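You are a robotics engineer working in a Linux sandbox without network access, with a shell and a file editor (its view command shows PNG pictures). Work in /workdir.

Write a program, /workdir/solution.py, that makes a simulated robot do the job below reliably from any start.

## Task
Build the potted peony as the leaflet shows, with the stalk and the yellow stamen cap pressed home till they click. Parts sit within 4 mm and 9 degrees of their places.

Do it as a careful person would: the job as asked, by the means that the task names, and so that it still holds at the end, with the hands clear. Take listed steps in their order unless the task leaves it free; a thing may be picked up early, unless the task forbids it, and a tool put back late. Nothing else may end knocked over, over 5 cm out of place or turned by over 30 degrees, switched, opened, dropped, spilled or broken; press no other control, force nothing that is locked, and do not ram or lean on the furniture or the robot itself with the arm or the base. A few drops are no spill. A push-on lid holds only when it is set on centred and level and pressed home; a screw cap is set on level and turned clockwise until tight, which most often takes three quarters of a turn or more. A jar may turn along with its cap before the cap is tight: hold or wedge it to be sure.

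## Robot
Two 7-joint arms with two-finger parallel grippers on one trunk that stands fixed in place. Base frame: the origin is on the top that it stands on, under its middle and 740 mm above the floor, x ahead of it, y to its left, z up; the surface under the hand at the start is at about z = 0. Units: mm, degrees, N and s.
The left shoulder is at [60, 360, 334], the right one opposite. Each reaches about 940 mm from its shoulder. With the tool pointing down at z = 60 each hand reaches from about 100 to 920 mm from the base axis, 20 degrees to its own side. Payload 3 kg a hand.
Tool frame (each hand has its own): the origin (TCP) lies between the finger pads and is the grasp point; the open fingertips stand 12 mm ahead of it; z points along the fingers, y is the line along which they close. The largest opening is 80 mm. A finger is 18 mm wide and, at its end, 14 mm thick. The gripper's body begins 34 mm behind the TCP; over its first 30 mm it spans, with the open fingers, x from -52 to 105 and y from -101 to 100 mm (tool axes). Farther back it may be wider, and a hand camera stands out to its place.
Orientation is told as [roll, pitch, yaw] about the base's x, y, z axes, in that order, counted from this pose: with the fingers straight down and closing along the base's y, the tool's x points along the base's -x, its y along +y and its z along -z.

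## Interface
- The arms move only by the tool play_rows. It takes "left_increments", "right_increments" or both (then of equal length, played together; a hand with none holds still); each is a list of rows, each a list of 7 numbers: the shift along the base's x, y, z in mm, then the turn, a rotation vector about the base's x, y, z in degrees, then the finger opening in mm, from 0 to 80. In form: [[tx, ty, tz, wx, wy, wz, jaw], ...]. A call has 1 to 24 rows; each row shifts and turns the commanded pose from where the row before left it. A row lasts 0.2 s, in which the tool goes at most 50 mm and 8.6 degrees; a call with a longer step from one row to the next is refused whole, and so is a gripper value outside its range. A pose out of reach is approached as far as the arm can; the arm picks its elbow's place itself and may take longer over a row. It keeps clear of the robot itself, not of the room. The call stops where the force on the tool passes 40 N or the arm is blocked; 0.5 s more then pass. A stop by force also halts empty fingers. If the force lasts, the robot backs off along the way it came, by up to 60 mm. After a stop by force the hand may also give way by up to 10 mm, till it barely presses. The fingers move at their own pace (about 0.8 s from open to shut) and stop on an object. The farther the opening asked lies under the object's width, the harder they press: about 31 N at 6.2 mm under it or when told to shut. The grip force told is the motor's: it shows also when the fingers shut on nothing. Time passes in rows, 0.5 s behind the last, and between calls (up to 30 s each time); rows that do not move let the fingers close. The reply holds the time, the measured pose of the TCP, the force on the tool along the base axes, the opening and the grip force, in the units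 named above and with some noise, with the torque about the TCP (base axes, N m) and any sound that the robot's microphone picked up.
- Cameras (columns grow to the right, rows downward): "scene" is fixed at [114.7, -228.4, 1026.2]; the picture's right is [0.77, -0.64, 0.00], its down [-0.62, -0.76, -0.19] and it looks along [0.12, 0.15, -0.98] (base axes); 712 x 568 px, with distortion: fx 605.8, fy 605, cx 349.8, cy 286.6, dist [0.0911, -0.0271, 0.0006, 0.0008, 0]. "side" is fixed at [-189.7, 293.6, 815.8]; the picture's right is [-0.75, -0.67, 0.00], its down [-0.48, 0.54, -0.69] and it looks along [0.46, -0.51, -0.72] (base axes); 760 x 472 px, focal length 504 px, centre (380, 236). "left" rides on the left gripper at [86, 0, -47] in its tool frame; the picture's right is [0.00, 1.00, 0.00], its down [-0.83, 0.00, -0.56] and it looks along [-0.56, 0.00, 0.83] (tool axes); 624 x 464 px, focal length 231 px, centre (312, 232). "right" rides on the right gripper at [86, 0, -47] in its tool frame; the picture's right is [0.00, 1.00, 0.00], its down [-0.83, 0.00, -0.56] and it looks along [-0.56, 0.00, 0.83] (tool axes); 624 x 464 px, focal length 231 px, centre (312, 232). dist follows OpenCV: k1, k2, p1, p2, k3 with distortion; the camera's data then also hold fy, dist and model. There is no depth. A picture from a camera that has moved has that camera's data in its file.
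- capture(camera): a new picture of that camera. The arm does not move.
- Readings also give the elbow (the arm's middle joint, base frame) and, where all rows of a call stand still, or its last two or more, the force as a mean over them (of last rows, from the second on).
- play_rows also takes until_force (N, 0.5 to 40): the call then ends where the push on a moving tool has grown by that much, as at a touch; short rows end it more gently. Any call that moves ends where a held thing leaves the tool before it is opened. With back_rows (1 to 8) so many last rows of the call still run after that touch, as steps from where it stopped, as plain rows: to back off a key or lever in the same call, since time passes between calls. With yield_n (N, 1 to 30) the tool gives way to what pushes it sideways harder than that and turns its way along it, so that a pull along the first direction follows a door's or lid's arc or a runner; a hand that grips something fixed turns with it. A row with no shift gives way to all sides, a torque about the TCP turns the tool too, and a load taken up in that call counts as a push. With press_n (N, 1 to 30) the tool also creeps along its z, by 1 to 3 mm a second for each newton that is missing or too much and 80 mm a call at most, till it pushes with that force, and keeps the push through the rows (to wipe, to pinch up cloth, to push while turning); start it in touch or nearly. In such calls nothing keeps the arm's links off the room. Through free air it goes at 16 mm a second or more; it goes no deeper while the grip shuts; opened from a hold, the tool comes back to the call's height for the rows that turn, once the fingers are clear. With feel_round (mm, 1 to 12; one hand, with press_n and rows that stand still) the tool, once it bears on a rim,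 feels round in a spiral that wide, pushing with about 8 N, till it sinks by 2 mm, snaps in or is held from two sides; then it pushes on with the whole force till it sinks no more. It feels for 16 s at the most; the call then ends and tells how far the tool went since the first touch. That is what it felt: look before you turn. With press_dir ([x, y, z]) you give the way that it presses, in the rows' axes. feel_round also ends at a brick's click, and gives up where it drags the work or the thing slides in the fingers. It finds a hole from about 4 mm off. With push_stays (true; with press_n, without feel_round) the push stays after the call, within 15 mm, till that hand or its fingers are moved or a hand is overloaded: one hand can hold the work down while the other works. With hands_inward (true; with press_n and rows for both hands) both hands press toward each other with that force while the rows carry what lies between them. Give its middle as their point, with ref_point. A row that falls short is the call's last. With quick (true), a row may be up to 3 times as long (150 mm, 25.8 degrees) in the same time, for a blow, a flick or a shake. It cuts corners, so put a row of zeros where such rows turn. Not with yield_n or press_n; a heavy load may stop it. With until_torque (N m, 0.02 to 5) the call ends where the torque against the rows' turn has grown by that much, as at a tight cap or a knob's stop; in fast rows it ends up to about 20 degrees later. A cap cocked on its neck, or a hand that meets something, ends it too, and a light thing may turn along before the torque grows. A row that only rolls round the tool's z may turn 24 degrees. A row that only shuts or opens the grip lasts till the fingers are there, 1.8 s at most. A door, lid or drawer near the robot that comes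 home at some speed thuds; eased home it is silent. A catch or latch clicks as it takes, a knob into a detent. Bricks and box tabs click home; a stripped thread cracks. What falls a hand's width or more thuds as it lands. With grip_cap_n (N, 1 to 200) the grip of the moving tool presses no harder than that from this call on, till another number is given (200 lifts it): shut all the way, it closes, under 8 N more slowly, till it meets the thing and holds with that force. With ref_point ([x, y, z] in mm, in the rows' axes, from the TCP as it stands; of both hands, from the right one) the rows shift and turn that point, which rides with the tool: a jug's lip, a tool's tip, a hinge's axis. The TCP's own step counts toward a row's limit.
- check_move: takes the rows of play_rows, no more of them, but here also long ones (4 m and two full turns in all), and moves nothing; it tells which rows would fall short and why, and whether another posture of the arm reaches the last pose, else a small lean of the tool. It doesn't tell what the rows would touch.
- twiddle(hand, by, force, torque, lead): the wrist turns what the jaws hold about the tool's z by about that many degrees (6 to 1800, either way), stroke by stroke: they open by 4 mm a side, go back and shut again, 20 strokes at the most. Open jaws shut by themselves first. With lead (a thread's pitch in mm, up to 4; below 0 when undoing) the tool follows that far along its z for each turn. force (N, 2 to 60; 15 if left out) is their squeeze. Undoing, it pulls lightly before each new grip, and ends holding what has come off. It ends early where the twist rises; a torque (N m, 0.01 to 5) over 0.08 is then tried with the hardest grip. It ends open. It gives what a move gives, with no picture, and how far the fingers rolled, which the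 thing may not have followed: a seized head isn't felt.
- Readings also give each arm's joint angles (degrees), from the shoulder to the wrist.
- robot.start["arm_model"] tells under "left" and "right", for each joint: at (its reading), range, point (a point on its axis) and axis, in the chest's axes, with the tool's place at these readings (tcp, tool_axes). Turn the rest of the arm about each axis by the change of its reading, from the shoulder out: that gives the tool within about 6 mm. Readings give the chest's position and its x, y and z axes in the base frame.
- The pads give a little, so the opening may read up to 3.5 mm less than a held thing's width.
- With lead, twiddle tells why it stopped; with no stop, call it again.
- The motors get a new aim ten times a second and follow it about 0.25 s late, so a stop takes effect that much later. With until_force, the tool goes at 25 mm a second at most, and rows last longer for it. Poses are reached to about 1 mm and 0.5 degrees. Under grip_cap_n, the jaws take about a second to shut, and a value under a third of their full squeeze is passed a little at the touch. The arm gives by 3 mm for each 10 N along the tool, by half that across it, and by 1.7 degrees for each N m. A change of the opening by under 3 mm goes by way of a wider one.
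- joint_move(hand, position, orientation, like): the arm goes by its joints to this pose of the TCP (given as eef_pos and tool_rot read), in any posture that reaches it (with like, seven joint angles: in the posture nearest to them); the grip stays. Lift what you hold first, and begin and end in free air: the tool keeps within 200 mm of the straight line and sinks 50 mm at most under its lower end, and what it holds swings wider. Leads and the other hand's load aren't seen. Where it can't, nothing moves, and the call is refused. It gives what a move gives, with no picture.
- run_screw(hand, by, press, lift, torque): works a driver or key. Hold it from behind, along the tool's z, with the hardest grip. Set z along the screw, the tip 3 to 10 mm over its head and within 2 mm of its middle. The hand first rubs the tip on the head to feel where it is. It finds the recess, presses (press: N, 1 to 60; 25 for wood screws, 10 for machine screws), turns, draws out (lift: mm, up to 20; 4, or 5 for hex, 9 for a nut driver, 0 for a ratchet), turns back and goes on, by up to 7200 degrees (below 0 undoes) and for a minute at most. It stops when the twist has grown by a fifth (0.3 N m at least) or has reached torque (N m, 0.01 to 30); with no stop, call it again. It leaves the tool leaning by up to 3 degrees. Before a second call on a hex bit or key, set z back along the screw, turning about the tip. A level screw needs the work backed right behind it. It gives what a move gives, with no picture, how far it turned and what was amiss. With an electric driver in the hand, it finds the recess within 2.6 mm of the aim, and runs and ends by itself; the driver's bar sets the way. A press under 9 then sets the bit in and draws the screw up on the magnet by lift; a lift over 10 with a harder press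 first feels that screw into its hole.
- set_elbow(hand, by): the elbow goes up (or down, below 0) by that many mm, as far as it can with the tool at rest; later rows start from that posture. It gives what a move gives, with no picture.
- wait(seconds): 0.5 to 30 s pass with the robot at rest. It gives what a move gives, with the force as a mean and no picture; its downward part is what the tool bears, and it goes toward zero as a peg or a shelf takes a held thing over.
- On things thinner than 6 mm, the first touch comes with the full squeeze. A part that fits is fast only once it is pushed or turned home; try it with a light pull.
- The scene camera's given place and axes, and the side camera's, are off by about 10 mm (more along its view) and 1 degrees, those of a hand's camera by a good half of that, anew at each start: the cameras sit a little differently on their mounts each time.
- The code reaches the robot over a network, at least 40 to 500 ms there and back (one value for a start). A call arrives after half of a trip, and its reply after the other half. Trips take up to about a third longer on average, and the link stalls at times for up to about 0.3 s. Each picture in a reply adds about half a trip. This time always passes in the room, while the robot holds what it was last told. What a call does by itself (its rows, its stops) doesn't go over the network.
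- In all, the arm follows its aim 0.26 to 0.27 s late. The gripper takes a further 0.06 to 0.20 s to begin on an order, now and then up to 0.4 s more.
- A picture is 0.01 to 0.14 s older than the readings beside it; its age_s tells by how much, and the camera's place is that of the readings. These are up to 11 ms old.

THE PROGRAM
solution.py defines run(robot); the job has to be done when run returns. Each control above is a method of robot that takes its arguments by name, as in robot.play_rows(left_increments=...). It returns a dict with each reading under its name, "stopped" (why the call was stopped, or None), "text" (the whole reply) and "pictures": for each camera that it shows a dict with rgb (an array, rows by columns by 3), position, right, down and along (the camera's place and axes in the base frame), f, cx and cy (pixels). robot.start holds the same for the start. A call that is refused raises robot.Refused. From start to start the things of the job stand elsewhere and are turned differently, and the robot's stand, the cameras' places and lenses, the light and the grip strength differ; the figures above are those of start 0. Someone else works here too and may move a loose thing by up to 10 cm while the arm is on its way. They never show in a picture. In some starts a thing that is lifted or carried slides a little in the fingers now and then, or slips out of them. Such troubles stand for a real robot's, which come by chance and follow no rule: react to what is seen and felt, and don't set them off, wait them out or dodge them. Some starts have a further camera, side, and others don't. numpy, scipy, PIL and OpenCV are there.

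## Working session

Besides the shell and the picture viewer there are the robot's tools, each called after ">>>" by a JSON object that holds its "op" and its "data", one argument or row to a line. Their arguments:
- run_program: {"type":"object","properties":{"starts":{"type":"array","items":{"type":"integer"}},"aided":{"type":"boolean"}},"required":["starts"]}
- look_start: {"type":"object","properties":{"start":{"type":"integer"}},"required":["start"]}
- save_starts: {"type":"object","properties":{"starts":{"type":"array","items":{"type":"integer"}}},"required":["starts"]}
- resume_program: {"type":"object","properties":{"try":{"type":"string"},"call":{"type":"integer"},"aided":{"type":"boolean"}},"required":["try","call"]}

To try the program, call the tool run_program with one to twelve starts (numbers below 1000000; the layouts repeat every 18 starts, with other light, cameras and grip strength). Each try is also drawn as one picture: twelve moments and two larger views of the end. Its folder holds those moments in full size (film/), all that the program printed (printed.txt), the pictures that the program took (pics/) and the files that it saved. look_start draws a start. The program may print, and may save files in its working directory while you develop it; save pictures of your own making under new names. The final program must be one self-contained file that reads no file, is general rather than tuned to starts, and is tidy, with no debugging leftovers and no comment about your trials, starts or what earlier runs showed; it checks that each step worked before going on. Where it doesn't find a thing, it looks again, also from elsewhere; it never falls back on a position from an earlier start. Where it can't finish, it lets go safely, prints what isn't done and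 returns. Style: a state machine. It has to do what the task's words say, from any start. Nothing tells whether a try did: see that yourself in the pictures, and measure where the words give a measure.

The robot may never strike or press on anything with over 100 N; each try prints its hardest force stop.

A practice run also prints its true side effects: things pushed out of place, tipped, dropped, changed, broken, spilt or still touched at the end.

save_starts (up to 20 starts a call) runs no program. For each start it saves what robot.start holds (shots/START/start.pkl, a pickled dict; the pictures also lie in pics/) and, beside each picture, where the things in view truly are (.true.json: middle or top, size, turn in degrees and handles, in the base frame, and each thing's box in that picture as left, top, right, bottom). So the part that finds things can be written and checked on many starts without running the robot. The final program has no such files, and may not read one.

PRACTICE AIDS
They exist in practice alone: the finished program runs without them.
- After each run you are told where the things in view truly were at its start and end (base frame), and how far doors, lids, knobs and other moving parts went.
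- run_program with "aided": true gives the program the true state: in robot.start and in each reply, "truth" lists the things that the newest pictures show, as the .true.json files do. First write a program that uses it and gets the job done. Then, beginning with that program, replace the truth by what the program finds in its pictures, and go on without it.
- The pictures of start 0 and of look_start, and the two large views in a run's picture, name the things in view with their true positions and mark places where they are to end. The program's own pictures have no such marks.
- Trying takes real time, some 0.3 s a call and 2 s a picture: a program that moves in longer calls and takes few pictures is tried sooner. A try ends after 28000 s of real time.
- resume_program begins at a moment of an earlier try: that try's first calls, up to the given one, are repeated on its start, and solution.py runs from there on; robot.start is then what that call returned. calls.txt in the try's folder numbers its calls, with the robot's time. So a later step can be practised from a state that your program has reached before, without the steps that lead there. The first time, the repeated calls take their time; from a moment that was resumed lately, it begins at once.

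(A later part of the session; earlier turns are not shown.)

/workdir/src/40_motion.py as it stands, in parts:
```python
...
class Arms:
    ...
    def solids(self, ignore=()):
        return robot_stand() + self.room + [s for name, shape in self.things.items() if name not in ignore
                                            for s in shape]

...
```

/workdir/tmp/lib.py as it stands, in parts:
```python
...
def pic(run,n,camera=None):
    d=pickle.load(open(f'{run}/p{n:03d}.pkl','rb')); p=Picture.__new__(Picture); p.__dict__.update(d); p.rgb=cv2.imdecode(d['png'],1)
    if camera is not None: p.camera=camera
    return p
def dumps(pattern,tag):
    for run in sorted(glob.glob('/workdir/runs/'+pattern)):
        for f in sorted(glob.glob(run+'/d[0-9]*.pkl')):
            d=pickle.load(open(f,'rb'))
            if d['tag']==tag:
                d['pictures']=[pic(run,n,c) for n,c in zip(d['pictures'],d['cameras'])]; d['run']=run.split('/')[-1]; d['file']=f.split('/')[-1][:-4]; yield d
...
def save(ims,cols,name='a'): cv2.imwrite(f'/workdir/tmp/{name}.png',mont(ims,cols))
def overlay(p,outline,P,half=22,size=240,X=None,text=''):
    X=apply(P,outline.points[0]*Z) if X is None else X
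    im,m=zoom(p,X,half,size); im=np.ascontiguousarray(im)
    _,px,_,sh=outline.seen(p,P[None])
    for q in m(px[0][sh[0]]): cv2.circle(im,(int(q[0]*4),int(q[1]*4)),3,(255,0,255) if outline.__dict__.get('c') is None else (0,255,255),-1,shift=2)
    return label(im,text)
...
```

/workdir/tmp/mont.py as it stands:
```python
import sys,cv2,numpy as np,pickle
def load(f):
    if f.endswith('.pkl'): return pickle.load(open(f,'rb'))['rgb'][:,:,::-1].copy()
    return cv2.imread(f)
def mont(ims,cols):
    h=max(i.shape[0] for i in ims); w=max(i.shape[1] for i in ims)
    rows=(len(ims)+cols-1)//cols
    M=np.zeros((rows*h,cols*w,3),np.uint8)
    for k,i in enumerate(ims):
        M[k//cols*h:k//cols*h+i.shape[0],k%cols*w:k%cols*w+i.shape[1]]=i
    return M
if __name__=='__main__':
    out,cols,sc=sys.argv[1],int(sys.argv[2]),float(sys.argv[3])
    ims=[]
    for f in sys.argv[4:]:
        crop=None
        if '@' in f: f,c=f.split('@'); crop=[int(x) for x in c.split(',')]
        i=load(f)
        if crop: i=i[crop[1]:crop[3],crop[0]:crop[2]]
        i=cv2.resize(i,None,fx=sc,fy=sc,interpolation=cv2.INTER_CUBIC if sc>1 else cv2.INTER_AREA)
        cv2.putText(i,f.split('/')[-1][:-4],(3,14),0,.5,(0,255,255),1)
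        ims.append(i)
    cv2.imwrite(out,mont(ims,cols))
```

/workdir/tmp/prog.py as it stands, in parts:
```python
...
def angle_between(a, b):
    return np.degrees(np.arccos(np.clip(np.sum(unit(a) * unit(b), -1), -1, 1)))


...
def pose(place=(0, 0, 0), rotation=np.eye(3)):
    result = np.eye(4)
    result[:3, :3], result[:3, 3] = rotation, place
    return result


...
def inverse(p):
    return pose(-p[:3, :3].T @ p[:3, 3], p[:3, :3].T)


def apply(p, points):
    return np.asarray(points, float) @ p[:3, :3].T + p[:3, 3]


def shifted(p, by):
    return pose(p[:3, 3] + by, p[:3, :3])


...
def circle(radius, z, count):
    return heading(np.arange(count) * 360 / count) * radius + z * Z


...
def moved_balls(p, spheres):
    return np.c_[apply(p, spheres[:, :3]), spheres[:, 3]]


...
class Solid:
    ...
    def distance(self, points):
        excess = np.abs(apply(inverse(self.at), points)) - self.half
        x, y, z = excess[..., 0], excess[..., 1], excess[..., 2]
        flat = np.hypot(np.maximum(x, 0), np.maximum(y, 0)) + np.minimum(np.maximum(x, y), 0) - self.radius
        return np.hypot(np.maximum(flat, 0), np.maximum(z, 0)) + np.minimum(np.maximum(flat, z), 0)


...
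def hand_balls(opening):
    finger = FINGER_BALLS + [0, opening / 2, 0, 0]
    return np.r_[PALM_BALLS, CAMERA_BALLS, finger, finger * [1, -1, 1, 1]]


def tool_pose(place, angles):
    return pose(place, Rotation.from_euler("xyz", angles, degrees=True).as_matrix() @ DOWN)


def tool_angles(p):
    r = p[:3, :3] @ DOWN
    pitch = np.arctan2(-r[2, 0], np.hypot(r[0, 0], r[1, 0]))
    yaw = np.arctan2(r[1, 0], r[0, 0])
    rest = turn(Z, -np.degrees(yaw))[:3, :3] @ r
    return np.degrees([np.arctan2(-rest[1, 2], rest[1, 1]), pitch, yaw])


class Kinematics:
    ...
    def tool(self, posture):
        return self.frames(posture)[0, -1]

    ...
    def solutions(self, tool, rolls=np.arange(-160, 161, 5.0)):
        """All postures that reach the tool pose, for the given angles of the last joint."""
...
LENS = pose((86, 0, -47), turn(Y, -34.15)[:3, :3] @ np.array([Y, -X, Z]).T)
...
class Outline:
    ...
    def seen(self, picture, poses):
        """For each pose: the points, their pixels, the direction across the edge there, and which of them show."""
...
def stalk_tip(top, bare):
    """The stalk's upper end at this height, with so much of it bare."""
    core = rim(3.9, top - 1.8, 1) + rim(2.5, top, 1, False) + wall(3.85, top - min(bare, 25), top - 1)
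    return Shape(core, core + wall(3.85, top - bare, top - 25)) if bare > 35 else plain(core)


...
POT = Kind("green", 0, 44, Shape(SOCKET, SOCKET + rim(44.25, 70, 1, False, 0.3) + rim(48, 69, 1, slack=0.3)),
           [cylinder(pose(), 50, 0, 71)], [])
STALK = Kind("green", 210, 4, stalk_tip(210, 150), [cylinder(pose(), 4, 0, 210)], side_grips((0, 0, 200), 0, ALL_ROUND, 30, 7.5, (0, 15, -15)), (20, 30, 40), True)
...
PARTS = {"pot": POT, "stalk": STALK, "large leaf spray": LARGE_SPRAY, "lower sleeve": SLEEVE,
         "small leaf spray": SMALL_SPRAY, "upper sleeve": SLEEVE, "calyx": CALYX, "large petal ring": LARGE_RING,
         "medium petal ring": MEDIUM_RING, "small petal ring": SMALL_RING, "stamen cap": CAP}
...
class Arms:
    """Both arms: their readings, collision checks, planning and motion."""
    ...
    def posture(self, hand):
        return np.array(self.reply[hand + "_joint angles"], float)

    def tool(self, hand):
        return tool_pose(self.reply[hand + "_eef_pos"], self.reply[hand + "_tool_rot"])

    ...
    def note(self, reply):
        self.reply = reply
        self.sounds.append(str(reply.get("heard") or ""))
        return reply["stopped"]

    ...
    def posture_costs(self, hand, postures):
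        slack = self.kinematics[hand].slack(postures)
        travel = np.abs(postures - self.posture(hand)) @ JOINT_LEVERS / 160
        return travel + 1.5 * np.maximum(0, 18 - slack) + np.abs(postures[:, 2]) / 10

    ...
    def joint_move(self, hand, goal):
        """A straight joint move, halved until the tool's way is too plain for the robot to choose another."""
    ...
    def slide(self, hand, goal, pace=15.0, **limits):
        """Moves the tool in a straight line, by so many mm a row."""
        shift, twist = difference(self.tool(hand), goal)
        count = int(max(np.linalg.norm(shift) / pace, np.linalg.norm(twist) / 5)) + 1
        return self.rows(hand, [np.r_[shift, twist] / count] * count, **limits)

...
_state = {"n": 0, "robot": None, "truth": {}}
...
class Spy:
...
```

>>> {"op": "resume_program", "data": {
  "try": "012_start1",
  "call": 181,
  "aided": true
}}

```text
start 1: the program ran to its end; ended at 306 s after 20 calls; force stops 0; side effects: peony sleeve is still touched; picture: runs/013_start1/film.png
truly, at the start (base frame, mm): weighted pot middle [254.0, 36.0, 41.0], turned -171.0 degrees; large leaf spray middle [381.0, 230.0, 18.0], turned -90.0 degrees; stem sleeve middle [218.0, -42.0, 21.0], turned 80.0 degrees; small leaf spray middle [165.0, 265.0, 18.0], turned -173.0 degrees; stem sleeve middle [272.0, 313.0, 21.0], turned 41.0 degrees; calyx middle [158.0, 148.0, 9.0], turned 170.0 degrees; large petal ring middle [385.0, -90.0, 24.0], turned -90.0 degrees; medium petal ring middle [210.0, -182.0, 24.0], turned -162.0 degrees; small petal ring middle [96.0, 10.0, 14.0], turned 5.0 degrees; flower stalk middle [429.0, -199.0, 113.0], turned -90.0 degrees; stamen cap middle [338.0, 51.0, 18.0], turned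 17.0 degrees; leaflet middle [575.0, 50.0, 133.0], turned -90.0 degrees; folded teal t-shirt middle [400.0, 465.0, 31.0], turned -89.0 degrees; folded teal t-shirt middle [410.0, 469.0, 10.0], turned -91.0 degrees; peony board middle [315.0, 50.0, 18.0], turned -90.0 degrees; teal t-shirt middle [443.0, -422.0, 26.0]
truly, at the end (base frame, mm): weighted pot middle [254.0, 36.0, 41.0], turned -171.0 degrees; large leaf spray middle [254.0, 21.0, 110.0], turned -91.0 degrees; stem sleeve middle [218.0, -42.0, 21.0], turned 80.0 degrees; small leaf spray middle [165.0, 265.0, 18.0], turned -173.0 degrees; stem sleeve middle [271.0, 312.0, 79.0], turned 41.0 degrees; calyx middle [158.0, 148.0, 9.0], turned 170.0 degrees; large petal ring middle [385.0, -90.0, 24.0], turned -90.0 degrees; medium petal ring middle [210.0, -182.0, 24.0], turned -162.0 degrees; small petal ring middle [96.0, 10.0, 14.0], turned 5.0 degrees; flower stalk middle [254.0, 36.0, 149.0], turned -45.0 degrees; stamen cap middle [338.0, 51.0, 18.0], turned 17.0 degrees; folded teal t-shirt middle [400.0, 465.0, 31.0], turned -89.0 degrees; folded teal t-shirt middle [410.0, 469.0, 10.0], turned -91.0 degrees; peony board middle [315.0, 50.0, 18.0], turned -90.0 degrees; teal t-shirt middle [443.0, -422.0, 26.0]; leaflet middle [575.0, 50.0, 133.0], turned -90.0 degrees
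1. 308.]
 [254.  36. 330.]] [15. 13. 23. 31. 34. 33. 26. 15.  0.]
yaw 0 share 1.00 REFUSED it found no way there; nothing moved [254.  36. 330.] 0.0
yaw 0 share 0.50 REFUSED it found no way there; nothing moved [387.  36. 220.] 34.0
yaw 0 share 0.25 REFUSED it found no way there; nothing moved [394. 177. 130.] 23.0
yaw 0 share 0.12 ok 296.0 [ 5.8  0.2 -6.5 -0.9  3.7  0.3 -4.2] [344. 256.  97.] 13.0
back ok 297.4 [-3.   0.2  3.3  0.2 -1.3 -0.5  1.6] [271. 312.  87.] 15.0
goal [ 20.09 -37.07  35.55 147.77  22.64  65.58 100.  ]
[[271. 312.  87.]
 [347. 251. 100.]
 [396. 176. 137.]
 [412. 101. 187.]
 [396.  39. 237.]
 [358.  -1. 276.]
 [314. -13. 301.]
 [276.   1. 316.]
 [254.  36. 330.]] [15. 13. 24. 33. 37. 36. 28. 16.  0.]
yaw 60 share 1.00 REFUSED it found no way there; nothing moved [254.  36. 330.] 0.0
yaw 60 share 0.50 REFUSED it found no way there; nothing moved [396.  39. 237.] 37.0
yaw 60 share 0.25 REFUSED it found no way there; nothing moved [396. 176. 137.] 24.0
yaw 60 share 0.12 ok 299.2 [ 7.7  0.  -8.3 -0.6  2.9  0.6 -3. ] [344. 254.  99.] 13.0
back ok 300.8 [-6.4  0.4  6.6  0.5 -2.6 -0.5  2.7] [271. 312.  87.] 15.0
goal [ 39.25 -31.71  18.43 148.5   10.82  62.3  -10.  ]
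[[271. 312.  87.]
 [347. 253.  98.]
 [394. 177. 130.]
 [406. 100. 175.]
 [387.  36. 220.]
 [348.  -3. 259.]
 [304. -14. 287.]
 [270.   1. 308.]
 [254.  36. 330.]] [15. 13. 23. 31. 34. 33. 26. 15.  0.]
yaw -60 share 1.00 REFUSED it found no way there; nothing moved [254.  36. 330.] 0.0
yaw -60 share 0.50 REFUSED it found no way there; nothing moved [387.  36. 220.] 34.0
yaw -60 share 0.25 REFUSED it found no way there; nothing moved [394. 177. 130.] 23.0
yaw -60 share 0.12 ok 302.3 [-2.3 -0.   2.2 -0.1  0.1 -0.1 -0.3] [344. 256.  97.] 13.0
back ok 303.6 [-3.2  0.2  3.7  0.4 -1.7 -0.4  2.3] [271. 312.  87.] 15.0
goal [  39.25  -31.71   18.43  148.5    10.82   62.3  -190.  ]
[[271. 312.  87.]
 [347. 253.  98.]
 [394. 177. 130.]
 [406. 100. 175.]
 [387.  36. 220.]
 [348.  -3. 259.]
 [304. -14. 287.]
 [270.   1. 308.]
 [254.  36. 330.]] [15. 13. 23. 31. 34. 33. 26. 15.  0.]
yaw 120 share 1.00 REFUSED it found no way there; nothing moved [254.  36. 330.] 0.0
yaw 120 share 0.50 REFUSED it found no way there; nothing moved [387.  36. 220.] 34.0
yaw 120 share 0.25 REFUSED it found no way there; nothing moved [394. 177. 130.] 23.0
yaw 120 share 0.12 ok 304.9 [-3.   0.2  3.3  0.3 -1.8 -0.2  2. ] [344. 256.  97.] 13.0
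back ok 306.0 [-5.7  0.1  6.4  0.8 -3.  -0.5  3.8] [271. 312.  87.] 15.0
```

```bash
cd /workdir; head -5 runs/013_start1/printed.txt; python3 - <<'E'
src=open('/workdir/tmp/prog.py').read()
src+='''

def run(robot):
    _state["robot"] = robot = Spy(robot, save=False)
    arms = Arms(robot); hand = "left"
    arms.jaws[hand] = 0.0
    k = arms.kinematics[hand]
    q0 = arms.posture(hand); t0 = arms.tool(hand)
    def go(q, tag):
        t = k.tool(q)
        try:
            r = robot.joint_move(hand=hand, position=t[:3, 3].tolist(), orientation=tool_angles(t).tolist(), like=q.tolist())
            arms.note(r)
            print(tag, "ok", arms.posture(hand).round(), t[:3, 3].round())
            return True
        except robot.Refused as e:
            print(tag, "REFUSED", q.round(), t[:3, 3].round())
            return False
    goal = tool_pose((254, 36, 330), (0, 0, 0))
    qs = k.solutions(goal)
    q1 = qs[np.argmin(arms.posture_costs(hand, qs))]
    done = []
    for share in np.arange(1, 11) / 10:
        if go(q0 + share * (q1 - q0), "hop %.2f" % share): done.append(share)
    if not go(q0, "back"):
        for share in done[-2::-1] + [0]: go(q0 + share * (q1 - q0), "back %.2f" % share)
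    for up in (50, 50, 50):
        arms.slide(hand, shifted(arms.tool(hand), up * Z))
        if go(q1, "from z %.0f" % arms.tool(hand)[2, 3]): break
'''
open('/workdir/solution.py','w').write(src)
E
```

```text
[  20.3   12.2   17.6  157.7  140.7  -25.1 -194.5] [-164.  -99. -164.    6. -164.  -33. -209.] [164.  99. 164. 174. 164. 179. 119.] [271.6 311.7  87. ] 13.2
[  0.9 -48.2  -2.2 150.2  -1.6  78.    0. ] [ 360.2 -369.8  400. ]
goal [ 39.25 -31.71  18.43 148.5   10.82  62.3   50.  ]
[[271. 312.  87.]
 [347. 253.  98.]
```

>>> {"op": "resume_program", "data": {
  "try": "012_start1",
  "call": 181
}}

```text
start 1: the program ran to its end; ended at 323 s after 13 calls; force stops 0; side effects: none; picture: runs/014_start1/film.png
truly, at the start (base frame, mm): weighted pot middle [254.0, 36.0, 41.0], turned -171.0 degrees; large leaf spray middle [381.0, 230.0, 18.0], turned -90.0 degrees; stem sleeve middle [218.0, -42.0, 21.0], turned 80.0 degrees; small leaf spray middle [165.0, 265.0, 18.0], turned -173.0 degrees; stem sleeve middle [272.0, 313.0, 21.0], turned 41.0 degrees; calyx middle [158.0, 148.0, 9.0], turned 170.0 degrees; large petal ring middle [385.0, -90.0, 24.0], turned -90.0 degrees; medium petal ring middle [210.0, -182.0, 24.0], turned -162.0 degrees; small petal ring middle [96.0, 10.0, 14.0], turned 5.0 degrees; flower stalk middle [429.0, -199.0, 113.0], turned -90.0 degrees; stamen cap middle [338.0, 51.0, 18.0], turned 17.0 degrees; leaflet middle [575.0, 50.0, 133.0], turned -90.0 degrees; folded teal t-shirt middle [400.0, 465.0, 31.0], turned -89.0 degrees; folded teal t-shirt middle [410.0, 469.0, 10.0], turned -91.0 degrees; peony board middle [315.0, 50.0, 18.0], turned -90.0 degrees; teal t-shirt middle [443.0, -422.0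, 26.0]
truly, at the end (base frame, mm): weighted pot middle [254.0, 36.0, 41.0], turned -171.0 degrees; large leaf spray middle [254.0, 21.0, 110.0], turned -91.0 degrees; stem sleeve middle [218.0, -42.0, 21.0], turned 80.0 degrees; small leaf spray middle [165.0, 265.0, 18.0], turned -173.0 degrees; stem sleeve middle [342.0, 237.0, 14.0], turned -7.0 degrees; calyx middle [158.0, 148.0, 9.0], turned 170.0 degrees; large petal ring middle [385.0, -90.0, 24.0], turned -90.0 degrees; medium petal ring middle [210.0, -182.0, 24.0], turned -162.0 degrees; small petal ring middle [96.0, 10.0, 14.0], turned 5.0 degrees; flower stalk middle [254.0, 36.0, 149.0], turned -45.0 degrees; stamen cap middle [338.0, 51.0, 18.0], turned 17.0 degrees; peony board middle [315.0, 50.0, 18.0], turned -90.0 degrees; teal t-shirt middle [443.0, -422.0, 26.0]; leaflet middle [575.0, 50.0, 133.0], turned -90.0 degrees; shirt basket middle [445.0, -430.0, 30.0], turned -90.0 degrees
hop 0.10 ok [  28.    8.   12.  156.  130.  -16. -172.] [333. 267.  94.]
hop 0.20 ok [  28.    4.   14.  155.  119.   -8. -150.] [379. 209. 115.]
[297.8 c3] STOPPED joint_move stopped (left hand): the held thing left the tool; the commanded pose is now the measured one None
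hop 0.30 ok [  27.    4.   14.  155.  118.   -8. -149.] [403. 146. 147.]
hop 0.40 ok [ 27.  -5.  18. 154.  89.  10. -97.] [405.  86. 184.]
hop 0.50 ok [ 28. -10.  20. 153.  75.  19. -72.] [387.  36. 220.]
hop 0.60 ok [ 31. -14.  19. 152.  63.  27. -48.] [356.   2. 252.]
hop 0.70 ok [ 34. -19.  18. 151.  49.  36. -23.] [321. -13. 276.]
hop 0.80 ok [ 35. -23.  18. 150.  37.  45.   1.] [288. -11. 295.]
hop 0.90 ok [ 37. -27.  19. 150.  24.  54.  26.] [265.   7. 312.]
hop 1.00 ok [ 38. -32.  19. 148.  11.  62.  50.] [254.  36. 330.]
back ok [  15.   12.   24.  158.  138.  -25. -191.] [271. 312.  87.]
from z 136 ok [ 38. -32.  19. 148.  11.  62.  50.] [254.  36. 330.]
```

```bash
cd /workdir; cat > tmp/moves.py <<'E'
import sys,glob,pickle,numpy as np
for run in sorted(glob.glob('/workdir/runs/'+sys.argv[1])):
    last={}; out=[]
    for f in sorted(glob.glob(run+'/p[0-9]*.pkl')):
        d=pickle.load(open(f,'rb')); n=int(f[-7:-4])
        for t in d['truth'] or []:
            if 'shirt' in t['name'] or t['name'] in('leaflet','peony board'): continue
            c=np.array(t['centre']); L=last.setdefault(t['name'],[])
            if not any(np.linalg.norm(c-x)<4 for x in L):
                if len(L)>=(2 if t['name']=='stem sleeve' else 1) and c[2]<60: out.append((n,t['name'],[x.tolist() for x in L if x[2]<60],c.tolist(),t['tilt'],d['tool'][:3,3].round().tolist()))
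                L.append(c)
    print(run[-12:]); [print('   ',*o) for o in out]
E
python3 tmp/moves.py '01[12]*'; grep -h "^[a-zA-Z]" runs/012_start{17,2,4,12}/printed.txt | uniq -c
```

```text
s/011_start0
    19 large leaf spray [[381.0, 130.0, 18.0]] [381.0, 50.0, 17.0] 9 [354.0, 115.0, 90.0]
s/011_start1
    33 medium petal ring [[210.0, -182.0, 24.0]] [258.0, -170.0, 24.0] 0 [239.0, -88.0, 89.0]
/011_start12
    31 stem sleeve [[182.0, 55.0, 13.0], [418.0, -90.0, 21.0]] [359.0, -82.0, 21.0] 0 [401.0, -185.0, 71.0]
s/012_start1
/012_start12
/012_start17
s/012_start2
    44 small leaf spray [[287.0, 134.0, 18.0]] [383.0, 106.0, 18.0] 0 [300.0, 112.0, 76.0]
s/012_start4
s/012_start7
    26 weighted pot [[213.0, -67.0, 40.0]] [158.0, -67.0, 40.0] 79 [184.0, -25.0, 310.0]
    26 flower stalk [] [42.0, -163.0, 6.0] 91 [184.0, -25.0, 310.0]
      9 lower sleeve: it is not seen in its place
      1 Not done: lower sleeve, small leaf spray, upper sleeve, calyx, large petal ring, medium petal ring, small petal ring, stamen cap
      1 small leaf spray: it has moved
      1 small leaf spray: it is not where it was seen
      9 upper sleeve: no free way for the arm
      1 Not done: upper sleeve, calyx, large petal ring, medium petal ring, small petal ring, stamen cap
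      2 large leaf spray: it is not seen in its place
      9 lower sleeve: no free way for the arm
      1 Not done: lower sleeve, small leaf spray, upper sleeve, calyx, large petal ring, medium petal ring, small petal ring, stamen cap
      1 lower sleeve: it did not go on
      5 lower sleeve: it is not seen in its place
      3 lower sleeve: it is not where it was seen
      1 Not done: lower sleeve, small leaf spray, upper sleeve, calyx, large petal ring, medium petal ring, small petal ring, stamen cap
```

```bash
cd /workdir; for s in 12 4; do echo == $s; grep -v "spot\|joints off\|no route" runs/012_start$s/printed.txt | sed -n 4,200p | cut -c1-190 | awk '/thread \[.stalk/{f=1} f' | head -48; done
```

```text
== 12
[130.7 c89] thread ['stalk'] right cpu 35
[138.4 c93] heard snap
[138.4 c93]   threaded 29 28.69 [0.9, 0.1, -1.8] 7.50
[138.4 c93] release ['stalk'] right cpu 35
[141.7 c96] check ['stalk'] right cpu 35
[162.6 c104]   fit [26, 27] [0.71 0.78] [66. 66.] [145.] [265.3 -97.3  44.1] z[-0.  0.  1.]
[162.6 c104]   seat [ 0. -0.  0.] 0.00 0.20
[162.6 c104] next_part ['stalk'] right cpu 48
[162.6 c104] find ['large leaf spray'] right cpu 48
[171.6 c110]   fit [28, 29] [0.82 0.96] [72. 72.] [242. 242. 242. 242.] [430.2  95.1   7.4] z[-0.002 -0.004  1.   ]
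[171.6 c110] pick ['large leaf spray'] left cpu 54
[181.2 c114]   still at [0.85] [192] [0. 0. 0.]
[187.8 c120]   shut 33.50 34 [ 0.5   0.32 -0.2 ] 0.25
[189.1 c121] carry ['large leaf spray'] left cpu 55
[193.2 c124] aim ['large leaf spray'] left cpu 56
[202.2 c131]   fit [31, 32] [0.85 0.91] [66. 66.] [168.] [264.7 -97.3   7.7] z[0.001 0.001 1.   ]
[202.2 c131]   fit [31, 32] [0.79 0.74] [72. 72.] [141. 141. 141. 141.] [264.3 -95.7 314.8] z[-0.032  0.056  0.998]
[202.2 c131]   eyes [(-60, 173), (21, 171)]
[202.2 c131]   in hand [-0.    1.37  1.06] tilt 3.60 tcp r,h 42.21 20.94 lean 3.60 was 0.00
[202.2 c131]   plant [-0.27  0.24 -0.43] [265.01 -97.05 253.69]
[202.2 c131] thread ['large leaf spray'] left cpu 62
[212.1 c136]   threaded 18 18.96 [-0.5, -0.2, -0.4] 33.20
[212.1 c136] release ['large leaf spray'] left cpu 62
[213.3 c137] heard thud
[215.4 c139] check ['large leaf spray'] left cpu 62
[226.2 c148]   fit [33, 34] [0.71 0.48] [72. 72.] [173.] [264.9 -96.6 100.1] z[ 0.    -0.005  1.   ]
[226.2 c148]   seat [ 0.09  0.63 -0.05] 0.38 24.77
[226.2 c148] next_part ['large leaf spray'] left cpu 65
[226.2 c148] find ['lower sleeve'] left cpu 65
[235.6 c155]   fit [35, 36] [0.64 0.83] [105. 104.] [91. 75. 59. 84.] [418.2 -90.3   8. ] z[0.01  0.011 1.   ]
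[235.6 c155] pick ['lower sleeve'] right cpu 68
[245.0 c160]   still at [0.9] [105] [0. 0. 0.]
[251.7 c166]   shut 13.40 13.50 [-0.19 -0.86 -0.89] 0.84
[253.0 c167] carry ['lower sleeve'] right cpu 69
[259.0 c170] aim ['lower sleeve'] right cpu 70
[267.7 c177]   fit [38, 39] [0.98 0.82] [66. 66.] [113.] [ 264.1 -108.1    8.5] z[0.004 0.049 0.999]
[267.7 c177]   fit [38, 39] [0.71 0.79] [71. 75.] [65. 41. 44. 51.] [265.4 -97.  317.1] z[-0.004  0.035  0.999]
[267.7 c177]   eyes [(84, 144), (123, 145)]
[267.7 c177]   in hand [ 0.12 -0.4  -1.36] tilt 1.86 tcp r,h 0.55 19.13 lean 1.86 was 0.00
[267.7 c177]   plant [0.21 0.93 0.47] [265.22 -96.11 254.15]
[267.7 c177] thread ['lower sleeve'] right cpu 72
[273.9 c182]   threaded 35 0.15 [0.5, 0.8, 0.8] 13.30
lower sleeve: it did not go on
[273.9 c182] recover ['lower sleeve'] right cpu 72
[275.5 c183] carry ['lower sleeve'] right cpu 72
[282.6 c187] aim ['lower sleeve'] right cpu 73
[292.1 c194]   fit [40, 41] [0.98 0.86] [66. 66.] [116.] [ 263.9 -106.6    8.9] z[0.005 0.043 0.999]
[292.1 c194]   fit [40, 41] [0.8  0.74] [71. 72.] [67. 45. 39. 49.] [265.1 -92.9 315.8] z[0.001 0.058 0.998]
== 4
[168.7 c95] thread ['stalk'] right cpu 81
[176.6 c100] heard snap
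[176.6 c100]   threaded 29 28.87 [-0.9, 0.9, -0.9] 7.20
[176.6 c100] release ['stalk'] right cpu 81
[179.8 c103] check ['stalk'] right cpu 81
[188.9 c110]   fit [26, 27] [0.78 0.9 ] [66. 66.] [169.] [314.1  42.7  43.9] z[0. 0. 1.]
[188.9 c110]   seat [-0.  0.  0.] 0.00 0.32
[188.9 c110] next_part ['stalk'] right cpu 82
[188.9 c110] find ['large leaf spray'] right cpu 82
[196.8 c116]   fit [28, 29] [0.87 0.85] [72. 72.] [215. 215. 215. 215.] [380.2 245.    7.7] z[-0.004 -0.01   1.   ]
[196.8 c116] pick ['large leaf spray'] left cpu 88
[206.3 c120]   still at [0.89] [192] [0. 0. 0.]
[213.4 c126]   shut 33.60 34 [ 1.58 -0.61 -0.86] 0.60
[214.8 c127] carry ['large leaf spray'] left cpu 89
[219.1 c130] aim ['large leaf spray'] left cpu 90
[237.9 c140]   fit [31, 32] [0.91 0.94] [66. 66.] [144.] [314.5  43.5   7.5] z[-0.002 -0.001  1.   ]
[237.9 c140]   fit [31, 32] [0.82 0.77] [72. 72.] [179. 179. 179. 179.] [312.   43.6 317.4] z[0.021 0.018 1.   ]
[237.9 c140]   eyes [(-142, 137), (-60, 176)]
[237.9 c140]   in hand [ 1.83  1.77 -1.22] tilt 1.61 tcp r,h 43.33 19.97 lean 1.61 was 0.00
[237.9 c140]   plant [-0.25  0.41 -0.38] [313.9   43.2  253.52]
[237.9 c140] thread ['large leaf spray'] left cpu 97
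[248.7 c145]   threaded 35 35.41 [0.4, 0.5, -0.3] 33.60
[248.7 c145] release ['large leaf spray'] left cpu 97
[249.7 c146] heard thud
[251.8 c148] check ['large leaf spray'] left cpu 97
[266.6 c156]   fit [33, 34] [ 0.58 -0.  ] [72. 72.] [33.] [310.7  46.4  97.2] z[ 0.018 -0.014  1.   ]
large leaf spray: it is not seen in its place
[266.6 c156] recover ['large leaf spray'] left cpu 99
[266.6 c156] check ['large leaf spray'] left cpu 99
[276.3 c164]   fit [35, 36] [0.56 0.26] [72. 72.] [75.] [313.1  43.5  99.5] z[-0.002  0.001  1.   ]
large leaf spray: it is not seen in its place
[276.3 c164] recover ['large leaf spray'] left cpu 102
[276.3 c164] check ['large leaf spray'] left cpu 102
[289.9 c172]   fit [37, 38] [0.69 0.58] [72. 72.] [187.] [313.9  43.2  99.7] z[ 0.001 -0.005  1.   ]
[289.9 c172]   seat [-0.35 -0.23 -0.29] 0.30 18.89
[289.9 c172] next_part ['large leaf spray'] left cpu 106
[289.9 c172] find ['lower sleeve'] left cpu 106
[312.1 c181]   fit [39, 40] [1.05 1.05] [103. 104.] [155. 126. 121.  80.] [260.9 196.2   8.1] z[-0.002 -0.004  1.   ]
[312.1 c181] pick ['lower sleeve'] left cpu 110
[324.4 c187]   still at [0.91] [105] [0. 0. 0.]
[331.0 c193]   shut 13.60 13.50 [ 0.8   0.12 -1.03] 0.26
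[332.4 c194] carry ['lower sleeve'] left cpu 112
[334.9 c196] refused it found no way there; nothing moved
[334.9 c197] refused it found no way there; nothing moved
[334.9 c198] refused it found no way there; nothing moved
[334.9 c199] refused it found no way there; nothing moved
[334.9 c200] refused it found no way there; nothing moved
lower sleeve: no free way for the arm
```

```bash
cd /workdir; cat > tmp/t20.py <<'E'
exec(open('/workdir/tmp/lib.py').read())
ims=[]
for d in dumps('012_start4','check'):
    if 'spray' not in d['name']: continue
    for p in d['pictures']:
        ims.append(overlay(p,PARTS[d['name']].shape.core,d['guess'],60,300,text=f"{p.number} el{90-angle_between(p.eye-d['guess'][:3,3],Z):.0f}"))
save(ims,3)
E
python3 tmp/t20.py
```

```text
(no output)
```

View /workdir/tmp/a.png

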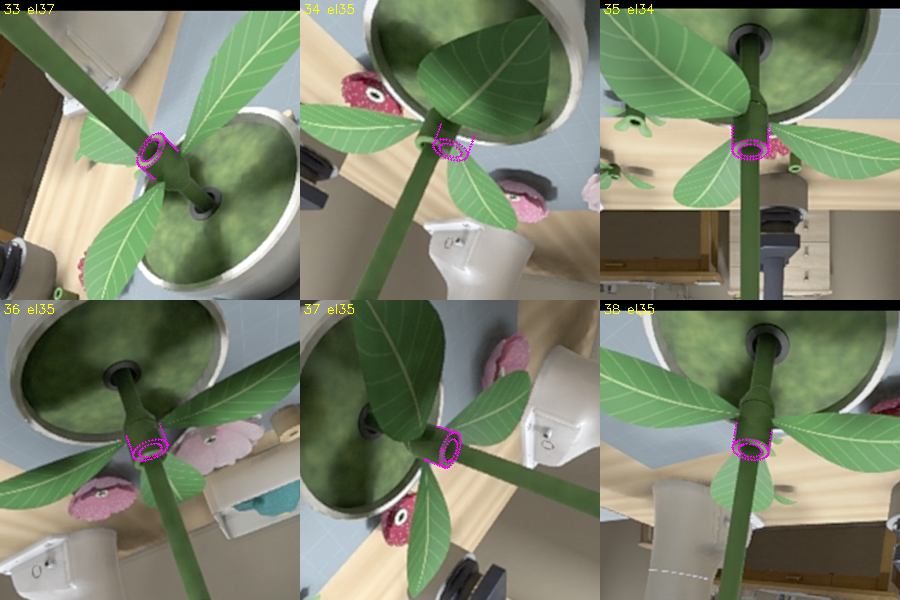

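```bash
cd /workdir; ls runs/012_start4/pics | head -8; ls runs/012_start4/pics | wc -l; cat > tmp/t21.py <<'E'
exec(open('/workdir/tmp/lib.py').read())
import json
for run in sorted(glob.glob('/workdir/runs/012*')):
    js=[f for f in sorted(glob.glob(run+'/pics/*.json')) if 'true' not in f]
    out=[]
    J=[json.load(open(f)) for f in js]
    for f in sorted(glob.glob(run+'/p[0-9]*.pkl')):
        n=int(f[-7:-4]); p=pic(run,n); c=p.tool@LENS
        d=[np.linalg.norm(np.array(j['position'])-c[:3,3]) for j in J]; k=int(np.argmin(d))
        if d[k]>1.0: out.append((n,round(d[k],1),js[k].split('/')[-1],J[k].get('age_s')))
    print(run,len(js),out)
E
python3 tmp/t21.py; sed -n 148,158p runs/012_start4/calls.txt
```

```text
000_left.json
000_left.png
000_right.json
000_right.png
000_scene.json
000_scene.png
000_side.json
000_side.png
90
/workdir/runs/012_start1 41 [(1, np.float64(1.6), '003_left.json', 0.027), (3, np.float64(1.3), '014_left.json', 0.04), (4, np.float64(1.3), '017_left.json', 0.029), (5, np.float64(1.5), '021_left.json', 0.032), (6, np.float64(1.4), '024_left.json', 0.038), (7, np.float64(1.5), '028_left.json', 0.026), (9, np.float64(1.5), '035_left.json', 0.023), (10, np.float64(1.0), '038_left.json', 0.041), (18, np.float64(1.1), '069_right.json', 0.03), (19, np.float64(1.2), '076_left.json', 0.024), (20, np.float64(1.2), '079_left.json', 0.032), (22, np.float64(1.0), '088_right.json', 0.028), (23, np.float64(1.0), '093_right.json', 0.029), (24, np.float64(1.5), '107_left.json', 0.047), (25, np.float64(1.2), '113_left.json', 0.047), (26, np.float64(1.1), '128_left.json', 0.032), (27, np.float64(1.1), '131_left.json', 0.025), (29, np.float64(1.1), '139_left.json', 0.047), (30, np.float64(1.3), '144_left.json', 0.031), (35, np.float64(1.5), '192_left.json',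 0.03)]
/workdir/runs/012_start12 85 [(2, np.float64(1.3), '008_right.json', 0.095), (4, np.float64(1.1), '016_left.json', 0.079), (6, np.float64(1.2), '023_left.json', 0.089), (7, np.float64(1.1), '027_left.json', 0.09), (10, np.float64(1.5), '037_left.json', 0.075), (11, np.float64(1.3), '042_right.json', 0.091), (12, np.float64(1.3), '046_right.json', 0.09), (13, np.float64(1.4), '049_right.json', 0.083), (14, np.float64(1.4), '053_right.json', 0.084), (15, np.float64(1.1), '056_right.json', 0.09), (16, np.float64(1.1), '060_right.json', 0.108), (17, np.float64(1.7), '063_right.json', 0.092), (18, np.float64(1.1), '067_right.json', 0.088), (19, np.float64(1.3), '071_right.json', 0.08), (20, np.float64(1.3), '074_right.json', 0.103), (21, np.float64(1.4), '079_right.json', 0.084), (23, np.float64(1.1), '087_right.json', 0.1), (28, np.float64(1.4), '126_left.json', 0.101), (29, np.float64(1.2), '130_left.json', 0.082), (30, np.float64(1.4), '135_left.json', 0.073), (31, np.float64(1.8), '149_right.json', 0.097), (32, np.float64(1.4), '154_right.json', 0.084), (33, np.float64(1.5), '168_right.json', 0.105), (34, np.float64(1.1), '173_right.json', 0.083), (35, np.float64(1.1), '177_right.json', 0.085), (36, np.float64(1.1), '180_right.json', 0.077), (39, np.float64(1.3), '205_left.json', 0.078), (41, np.float64(1.2), '223_left.json', 0.083), (44, np.float64(1.0), '244_left.json', 0.083), (45, np.float64(1.1), '248_left.json', 0.087), (46, np.float64(1.0), '251_left.json', 0.097), (50, np.float64(1.4), '353_right.json', 0.097), (52, np.float64(1.1), '360_right.json', 0.079), (53, np.float64(1.4), '276_right.json', 0.097), (64, np.float64(1.3), '317_right.json', 0.098), (65, np.float64(1.3), '320_right.json', 0.092), (66, np.float64(1.3), '360_right.json', 0.079), (67, np.float64(1.3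), '276_right.json', 0.097), (68, np.float64(1.1), '330_right.json', 0.089), (69, np.float64(1.2), '333_right.json', 0.096), (74, np.float64(1.3), '353_right.json', 0.097), (75, np.float64(1.2), '320_right.json', 0.092), (76, np.float64(1.4), '360_right.json', 0.079), (78, np.float64(1.1), '366_right.json', 0.077), (80, np.float64(1.5), '377_right.json', 0.089), (81, np.float64(1.2), '380_right.json', 0.083)]
/workdir/runs/012_start17 77 [(2, np.float64(1.3), '007_right.json', 0.089), (7, np.float64(1.0), '026_left.json', 0.085), (10, np.float64(1.2), '036_left.json', 0.093), (13, np.float64(1.2), '050_right.json', 0.108), (14, np.float64(1.1), '053_right.json', 0.1), (17, np.float64(1.0), '064_right.json', 0.098), (19, np.float64(1.1), '074_left.json', 0.112), (22, np.float64(1.2), '086_right.json', 0.104), (28, np.float64(1.1), '132_left.json', 0.089), (30, np.float64(1.0), '140_left.json', 0.112), (31, np.float64(1.1), '157_right.json', 0.115), (32, np.float64(1.0), '164_right.json', 0.11), (33, np.float64(1.2), '177_right.json', 0.11), (39, np.float64(1.0), '212_left.json', 0.115), (45, np.float64(1.0), '250_left.json', 0.104), (52, np.float64(1.3), '274_right.json', 0.097), (53, np.float64(1.0), '331_right.json', 0.096), (57, np.float64(1.2), '294_left.json', 0.089), (58, np.float64(1.5), '298_left.json', 0.098), (59, np.float64(1.2), '302_left.json', 0.109), (61, np.float64(1.0), '310_left.json', 0.118), (70, np.float64(1.1), '346_left.json', 0.086), (73, np.float64(1.2), '357_left.json', 0.11)]
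/workdir/runs/012_start2 60 [(1, np.float64(1.0), '004_left.json', 0.113), (2, np.float64(1.7), '008_right.json', 0.111), (4, np.float64(1.2), '016_left.json', 0.135), (7, np.float64(1.2), '027_left.json', 0.14), (9, np.float64(1.2), '035_left.json', 0.12), (10, np.float64(1.7), '038_left.json', 0.124), (11, np.float64(1.3), '045_right.json', 0.126), (12, np.float64(1.4), '048_right.json', 0.131), (13, np.float64(1.5), '052_right.json', 0.133), (14, np.float64(1.3), '055_right.json', 0.114), (17, np.float64(1.6), '066_right.json', 0.13), (18, np.float64(1.3), '069_right.json', 0.133), (19, np.float64(1.3), '076_left.json', 0.12), (20, np.float64(1.1), '079_left.json', 0.116), (22, np.float64(1.2), '088_right.json', 0.138), (23, np.float64(1.2), '093_right.json', 0.113), (24, np.float64(1.0), '107_left.json', 0.142), (25, np.float64(1.6), '112_left.json', 0.126), (26, np.float64(1.2), '126_left.json', 0.141), (27, np.float64(1.6), '132_left.json', 0.122), (28, np.float64(1.6), '136_left.json', 0.11), (30, np.float64(1.1), '145_left.json', 0.111), (31, np.float64(1.6), '162_right.json', 0.126), (32, np.float64(1.4), '170_right.json', 0.128), (33, np.float64(1.6), '183_right.json', 0.121), (34, np.float64(1.1), '187_right.json', 0.11), (35, np.float64(1.3), '192_right.json', 0.136), (36, np.float64(1.5), '196_right.json', 0.128), (38, np.float64(1.2), '219_left.json', 0.131), (39, np.float64(1.4), '224_left.json', 0.113), (40, np.float64(1.2), '237_left.json', 0.116), (41, np.float64(1.4), '241_left.json', 0.126), (42, np.float64(1.4), '244_left.json', 0.125), (43, np.float64(1.2), '247_left.json', 0.139), (44, np.float64(1.2), '253_left.json', 0.127), (45, np.float64(1.4), '256_left.json', 0.111), (46, np.float64(1.1), '260_left.json', 0.134), (47, np.float64(1.4), '265_left.json',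 0.13), (48, np.float64(1.3), '268_left.json', 0.14), (49, np.float64(1.4), '272_left.json', 0.113), (50, np.float64(1.3), '286_right.json', 0.117), (51, np.float64(1.7), '289_right.json', 0.111), (52, np.float64(1.6), '302_right.json', 0.117), (53, np.float64(1.3), '306_right.json', 0.137), (54, np.float64(1.0), '314_left.json', 0.128), (55, np.float64(1.2), '318_left.json', 0.135), (56, np.float64(1.4), '323_left.json', 0.124)]
/workdir/runs/012_start4 45 [(1, np.float64(1.6), '004_left.json', 0.024), (2, np.float64(1.2), '008_right.json', 0.043), (3, np.float64(1.5), '014_left.json', 0.02), (4, np.float64(1.3), '017_left.json', 0.043), (5, np.float64(1.8), '021_left.json', 0.033), (6, np.float64(1.1), '025_left.json', 0.043), (7, np.float64(1.5), '028_left.json', 0.023), (9, np.float64(1.6), '035_left.json', 0.022), (10, np.float64(1.4), '039_left.json', 0.045), (11, np.float64(1.0), '045_right.json', 0.038), (13, np.float64(1.1), '053_right.json', 0.028), (15, np.float64(1.3), '060_right.json', 0.021), (17, np.float64(1.5), '067_right.json', 0.044), (18, np.float64(1.6), '070_right.json', 0.024), (19, np.float64(1.1), '077_left.json', 0.026), (20, np.float64(1.4), '081_left.json', 0.033), (21, np.float64(1.2), '086_right.json', 0.052), (22, np.float64(1.4), '090_right.json', 0.022), (23, np.float64(1.3), '094_right.json', 0.052), (24, np.float64(1.8), '109_left.json', 0.048), (25, np.float64(1.7), '114_left.json', 0.043), (26, np.float64(2.1), '127_left.json', 0.022), (27, np.float64(1.5), '131_left.json', 0.026), (28, np.float64(1.9), '134_left.json', 0.042), (29, np.float64(1.3), '137_left.json', 0.035), (30, np.float64(1.6), '142_left.json', 0.018), (31, np.float64(1.4), '159_right.json', 0.034), (32, np.float64(1.4), '164_right.json', 0.02), (38, np.float64(1.1),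 '200_right.json', 0.041), (39, np.float64(1.3), '206_left.json', 0.024), (40, np.float64(1.5), '210_left.json', 0.024), (41, np.float64(1.4), '217_left.json', 0.026)]
/workdir/runs/012_start7 55 [(1, np.float64(1.4), '003_left.json', 0.023), (3, np.float64(1.1), '012_left.json', 0.032), (4, np.float64(1.4), '015_left.json', 0.03), (5, np.float64(1.2), '019_left.json', 0.025), (6, np.float64(1.5), '023_left.json', 0.028), (14, np.float64(1.2), '055_right.json', 0.021), (16, np.float64(1.3), '062_right.json', 0.035), (24, np.float64(1.0), '104_left.json', 0.017), (25, np.float64(1.1), '108_left.json', 0.031), (27, np.float64(1.2), '138_left.json', 0.028), (28, np.float64(1.1), '138_left.json', 0.028), (31, np.float64(1.3), '151_left.json', 0.045), (32, np.float64(1.3), '154_left.json', 0.029), (34, np.float64(2.1), '161_left.json', 0.026), (35, np.float64(1.4), '164_left.json', 0.035), (36, np.float64(1.0), '170_right.json', 0.033), (37, np.float64(1.0), '173_right.json', 0.041), (41, np.float64(1.0), '186_right.json', 0.025)]
148 251.8 s play_rows
149 254.5 s joint_move
150 256.9 s joint_move
151 257.7 s play_rows
152 257.7 s capture
153 261.4 s joint_move
154 265.8 s joint_move
155 266.6 s play_rows
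156 266.7 s capture
157 269.7 s joint_move
158 271.0 s joint_move
```

```bash
cd /workdir; cat > tmp/t21.py <<'E'
exec(open('/workdir/tmp/lib.py').read())
import json
run='/workdir/runs/012_start4'
J=[(f,json.load(open(f))) for f in sorted(glob.glob(run+'/pics/*.json')) if 'true' not in f]
ims=[]
for n in (33,34,35):
    p=pic(run,n); c=p.tool@LENS
    f,j=min(J,key=lambda j:np.linalg.norm(np.array(j[1]['position'])-c[:3,3]))
    print(n,f[-14:],np.array(j['position'])-c[:3,3],angle_between(j['along'],c[:3,2]),angle_between(j['right'],c[:3,0]),p.tool[:3,3],p.eye)
    im=np.ascontiguousarray(p.rgb[:,:,::-1])
    P=pose((314.1,42.7,7.9))
    for o in (POT.shape.whole, stalk_tip(246,150).whole):
        _,px,_,sh=o.seen(p,P[None])
        for q in px[0][sh[0]]: cv2.circle(im,(int(q[0]),int(q[1])),1,(255,0,255),-1)
    ims.append(im)
save(ims[:2],2)
E
python3 tmp/t21.py; grep "c15[0-9]" runs/012_start4/printed.txt
```

```text
33 200_right.json [-0.51 -0.7   0.07] 48.20211045138409 120.34285511373282 [340.2 -58.6 105.1] [398.38 -26.07 182.55]
34 182_right.json [-0.87 -0.25 -0.27] 0.08585055207217508 0.11629920764665067 [338.4  36.  190.6] [399.31 117.25 179.21]
35 187_right.json [-0.69 -0.38 -0.21] 0.04140294901091119 0.08309164357040495 [333.8  43.8 219.3] [426.83  45.88 177.08]
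[266.6 c156]   fit [33, 34] [ 0.58 -0.  ] [72. 72.] [33.] [310.7  46.4  97.2] z[ 0.018 -0.014  1.   ]
[266.6 c156] recover ['large leaf spray'] left cpu 99
[266.6 c156] check ['large leaf spray'] left cpu 99
```

View /workdir/tmp/a.png

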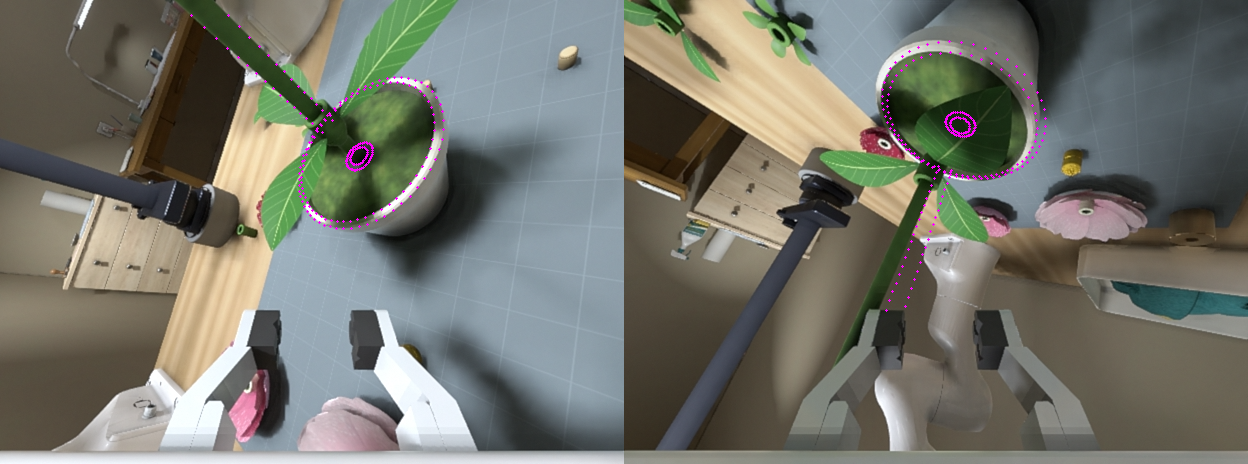

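```bash
cd /workdir; cat > tmp/t22.py <<'E'
exec(open('/workdir/tmp/lib.py').read())
run='/workdir/runs/012_start4'
P=pose((314.1,42.7,7.9)); S=STALK.solids(P@pose(36*Z))
for n in range(31,39):
    p=pic(run,n); b=moved_balls(p.tool,hand_balls(80))
    d=S[0].distance(b[:,:3])-b[:,3]; k=d.argmin()
    print(n,p.hand,round(d.min(),1),k,len(b),hand_balls(80)[k],p.tool[:3,3],p.tool[:3,2],p.tool[:3,1], [(t['centre'],t['tilt']) for t in p.truth if t['name'] in('weighted pot','flower stalk')])
p=pic(run,34)
print(apply(inverse(p.tool),apply(P,np.arange(150,247,16)[:,None]*Z)))
E
python3 tmp/t22.py; cat runs/012_start4/pics/182_right.json | head -c 1500; grep -n "hand_gaps\|> 6\|> 5\|< 6" src/40_motion.py | head
```

```text
31 right 122.8 54 61 [  7.  -42.   10.5   2. ] [306.7 -66.8 347. ] [ 0.51  0.56 -0.65] [0.62 0.29 0.73] [([314.0, 43.0, 41.0], 0), ([314.0, 43.0, 149.0], 0)]
32 right 151.3 46 61 [ 7.  42.  10.5  2. ] [ 353.9 -102.2  324.2] [-0.35  0.74 -0.57] [ 0.92  0.15 -0.36] [([314.0, 43.0, 41.0], 0), ([314.0, 43.0, 149.0], 0)]
33 right 87.8 40 61 [ 95.  -8. -61.  23.] [340.2 -58.6 105.1] [-0.63  0.64 -0.44] [ 0.71  0.25 -0.66] [([314.0, 43.0, 41.0], 0), ([314.0, 43.0, 149.0], 0)]
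34 right 11.7 57 61 [  0.  -47.    3.    8.5] [338.4  36.  190.6] [-0.56 -0.3  -0.77] [ 0.73 -0.61 -0.3 ] [([312.0, 45.0, 43.0], 3), ([308.0, 49.0, 151.0], 4)]
35 right 33.3 38 61 [-41.  11. -54.  14.] [333.8  43.8 219.3] [-0.81 -0.   -0.59] [ 0. -1. -0.] [([314.0, 43.0, 41.0], 0), ([314.0, 43.0, 149.0], 0)]
36 right 11.5 49 61 [ 0.  47.   3.   8.5] [295.9  60.2 190.6] [ 0.02 -0.64 -0.77] [ 0.9  -0.33  0.3 ] [([314.0, 42.0, 43.0], 3), ([312.0, 37.0, 151.0], 3)]
37 right 25.3 48 61 [ 7.  52.  10.5  2. ] [301.4 108.4 158.3] [-0.34 -0.75 -0.57] [-0.14 -0.56  0.81] [([314.0, 43.0, 41.0], 0), ([314.0, 43.0, 149.0], 0)]
38 right 21.2 53 61 [ -7.  -42.   10.5   2. ] [320.9  19.5 218.9] [-0.61  0.53 -0.59] [-0.57 -0.81 -0.15] [([314.0, 43.0, 41.0], 0), ([314.0, 43.0, 149.0], 0)]
[[ 14.12 -12.14  36.85]
 [  5.08 -16.92  24.54]
 [ -3.96 -21.69  12.23]
 [-13.   -26.47  -0.08]
 [-22.04 -31.24 -12.39]
 [-31.08 -36.02 -24.69]
 [-40.12 -40.79 -37.  ]]
{"position": [396.8, 112.8, 177.9], "right": [0.7337, -0.6113, -0.2967], "down": [0.0005, -0.4361, 0.8998], "along": [-0.6795, -0.6603, -0.3197], "f": 230.8, "cx": 312.0, "cy": 232.0, "age_s": 0.039}137:    def hand_gaps(self, hand, tools, spheres, ignore=()):
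163:        if self.hand_gaps(hand, steps, hand_balls(opening), ignore).min() < SNUG:
179:        room = self.hand_gaps(hand, steps, hand_balls(option.opening), ignore).min() if steps else PLENTY
180:        if room < SNUG or self.hand_gaps(hand, option.path[:1], loaded)[0] < 6:
188:        for k in [k for k in np.argsort(costs) if gaps[k] > 5][:12:3]:
205:            for k in batch[self.hand_gaps(hand, starts[batch], PALM_BALLS) > 6]:
326:        if all(np.linalg.norm(self.tool(hand)[:3, 3] - home.path[0][:3, 3]) > 5 for home in homes):
```

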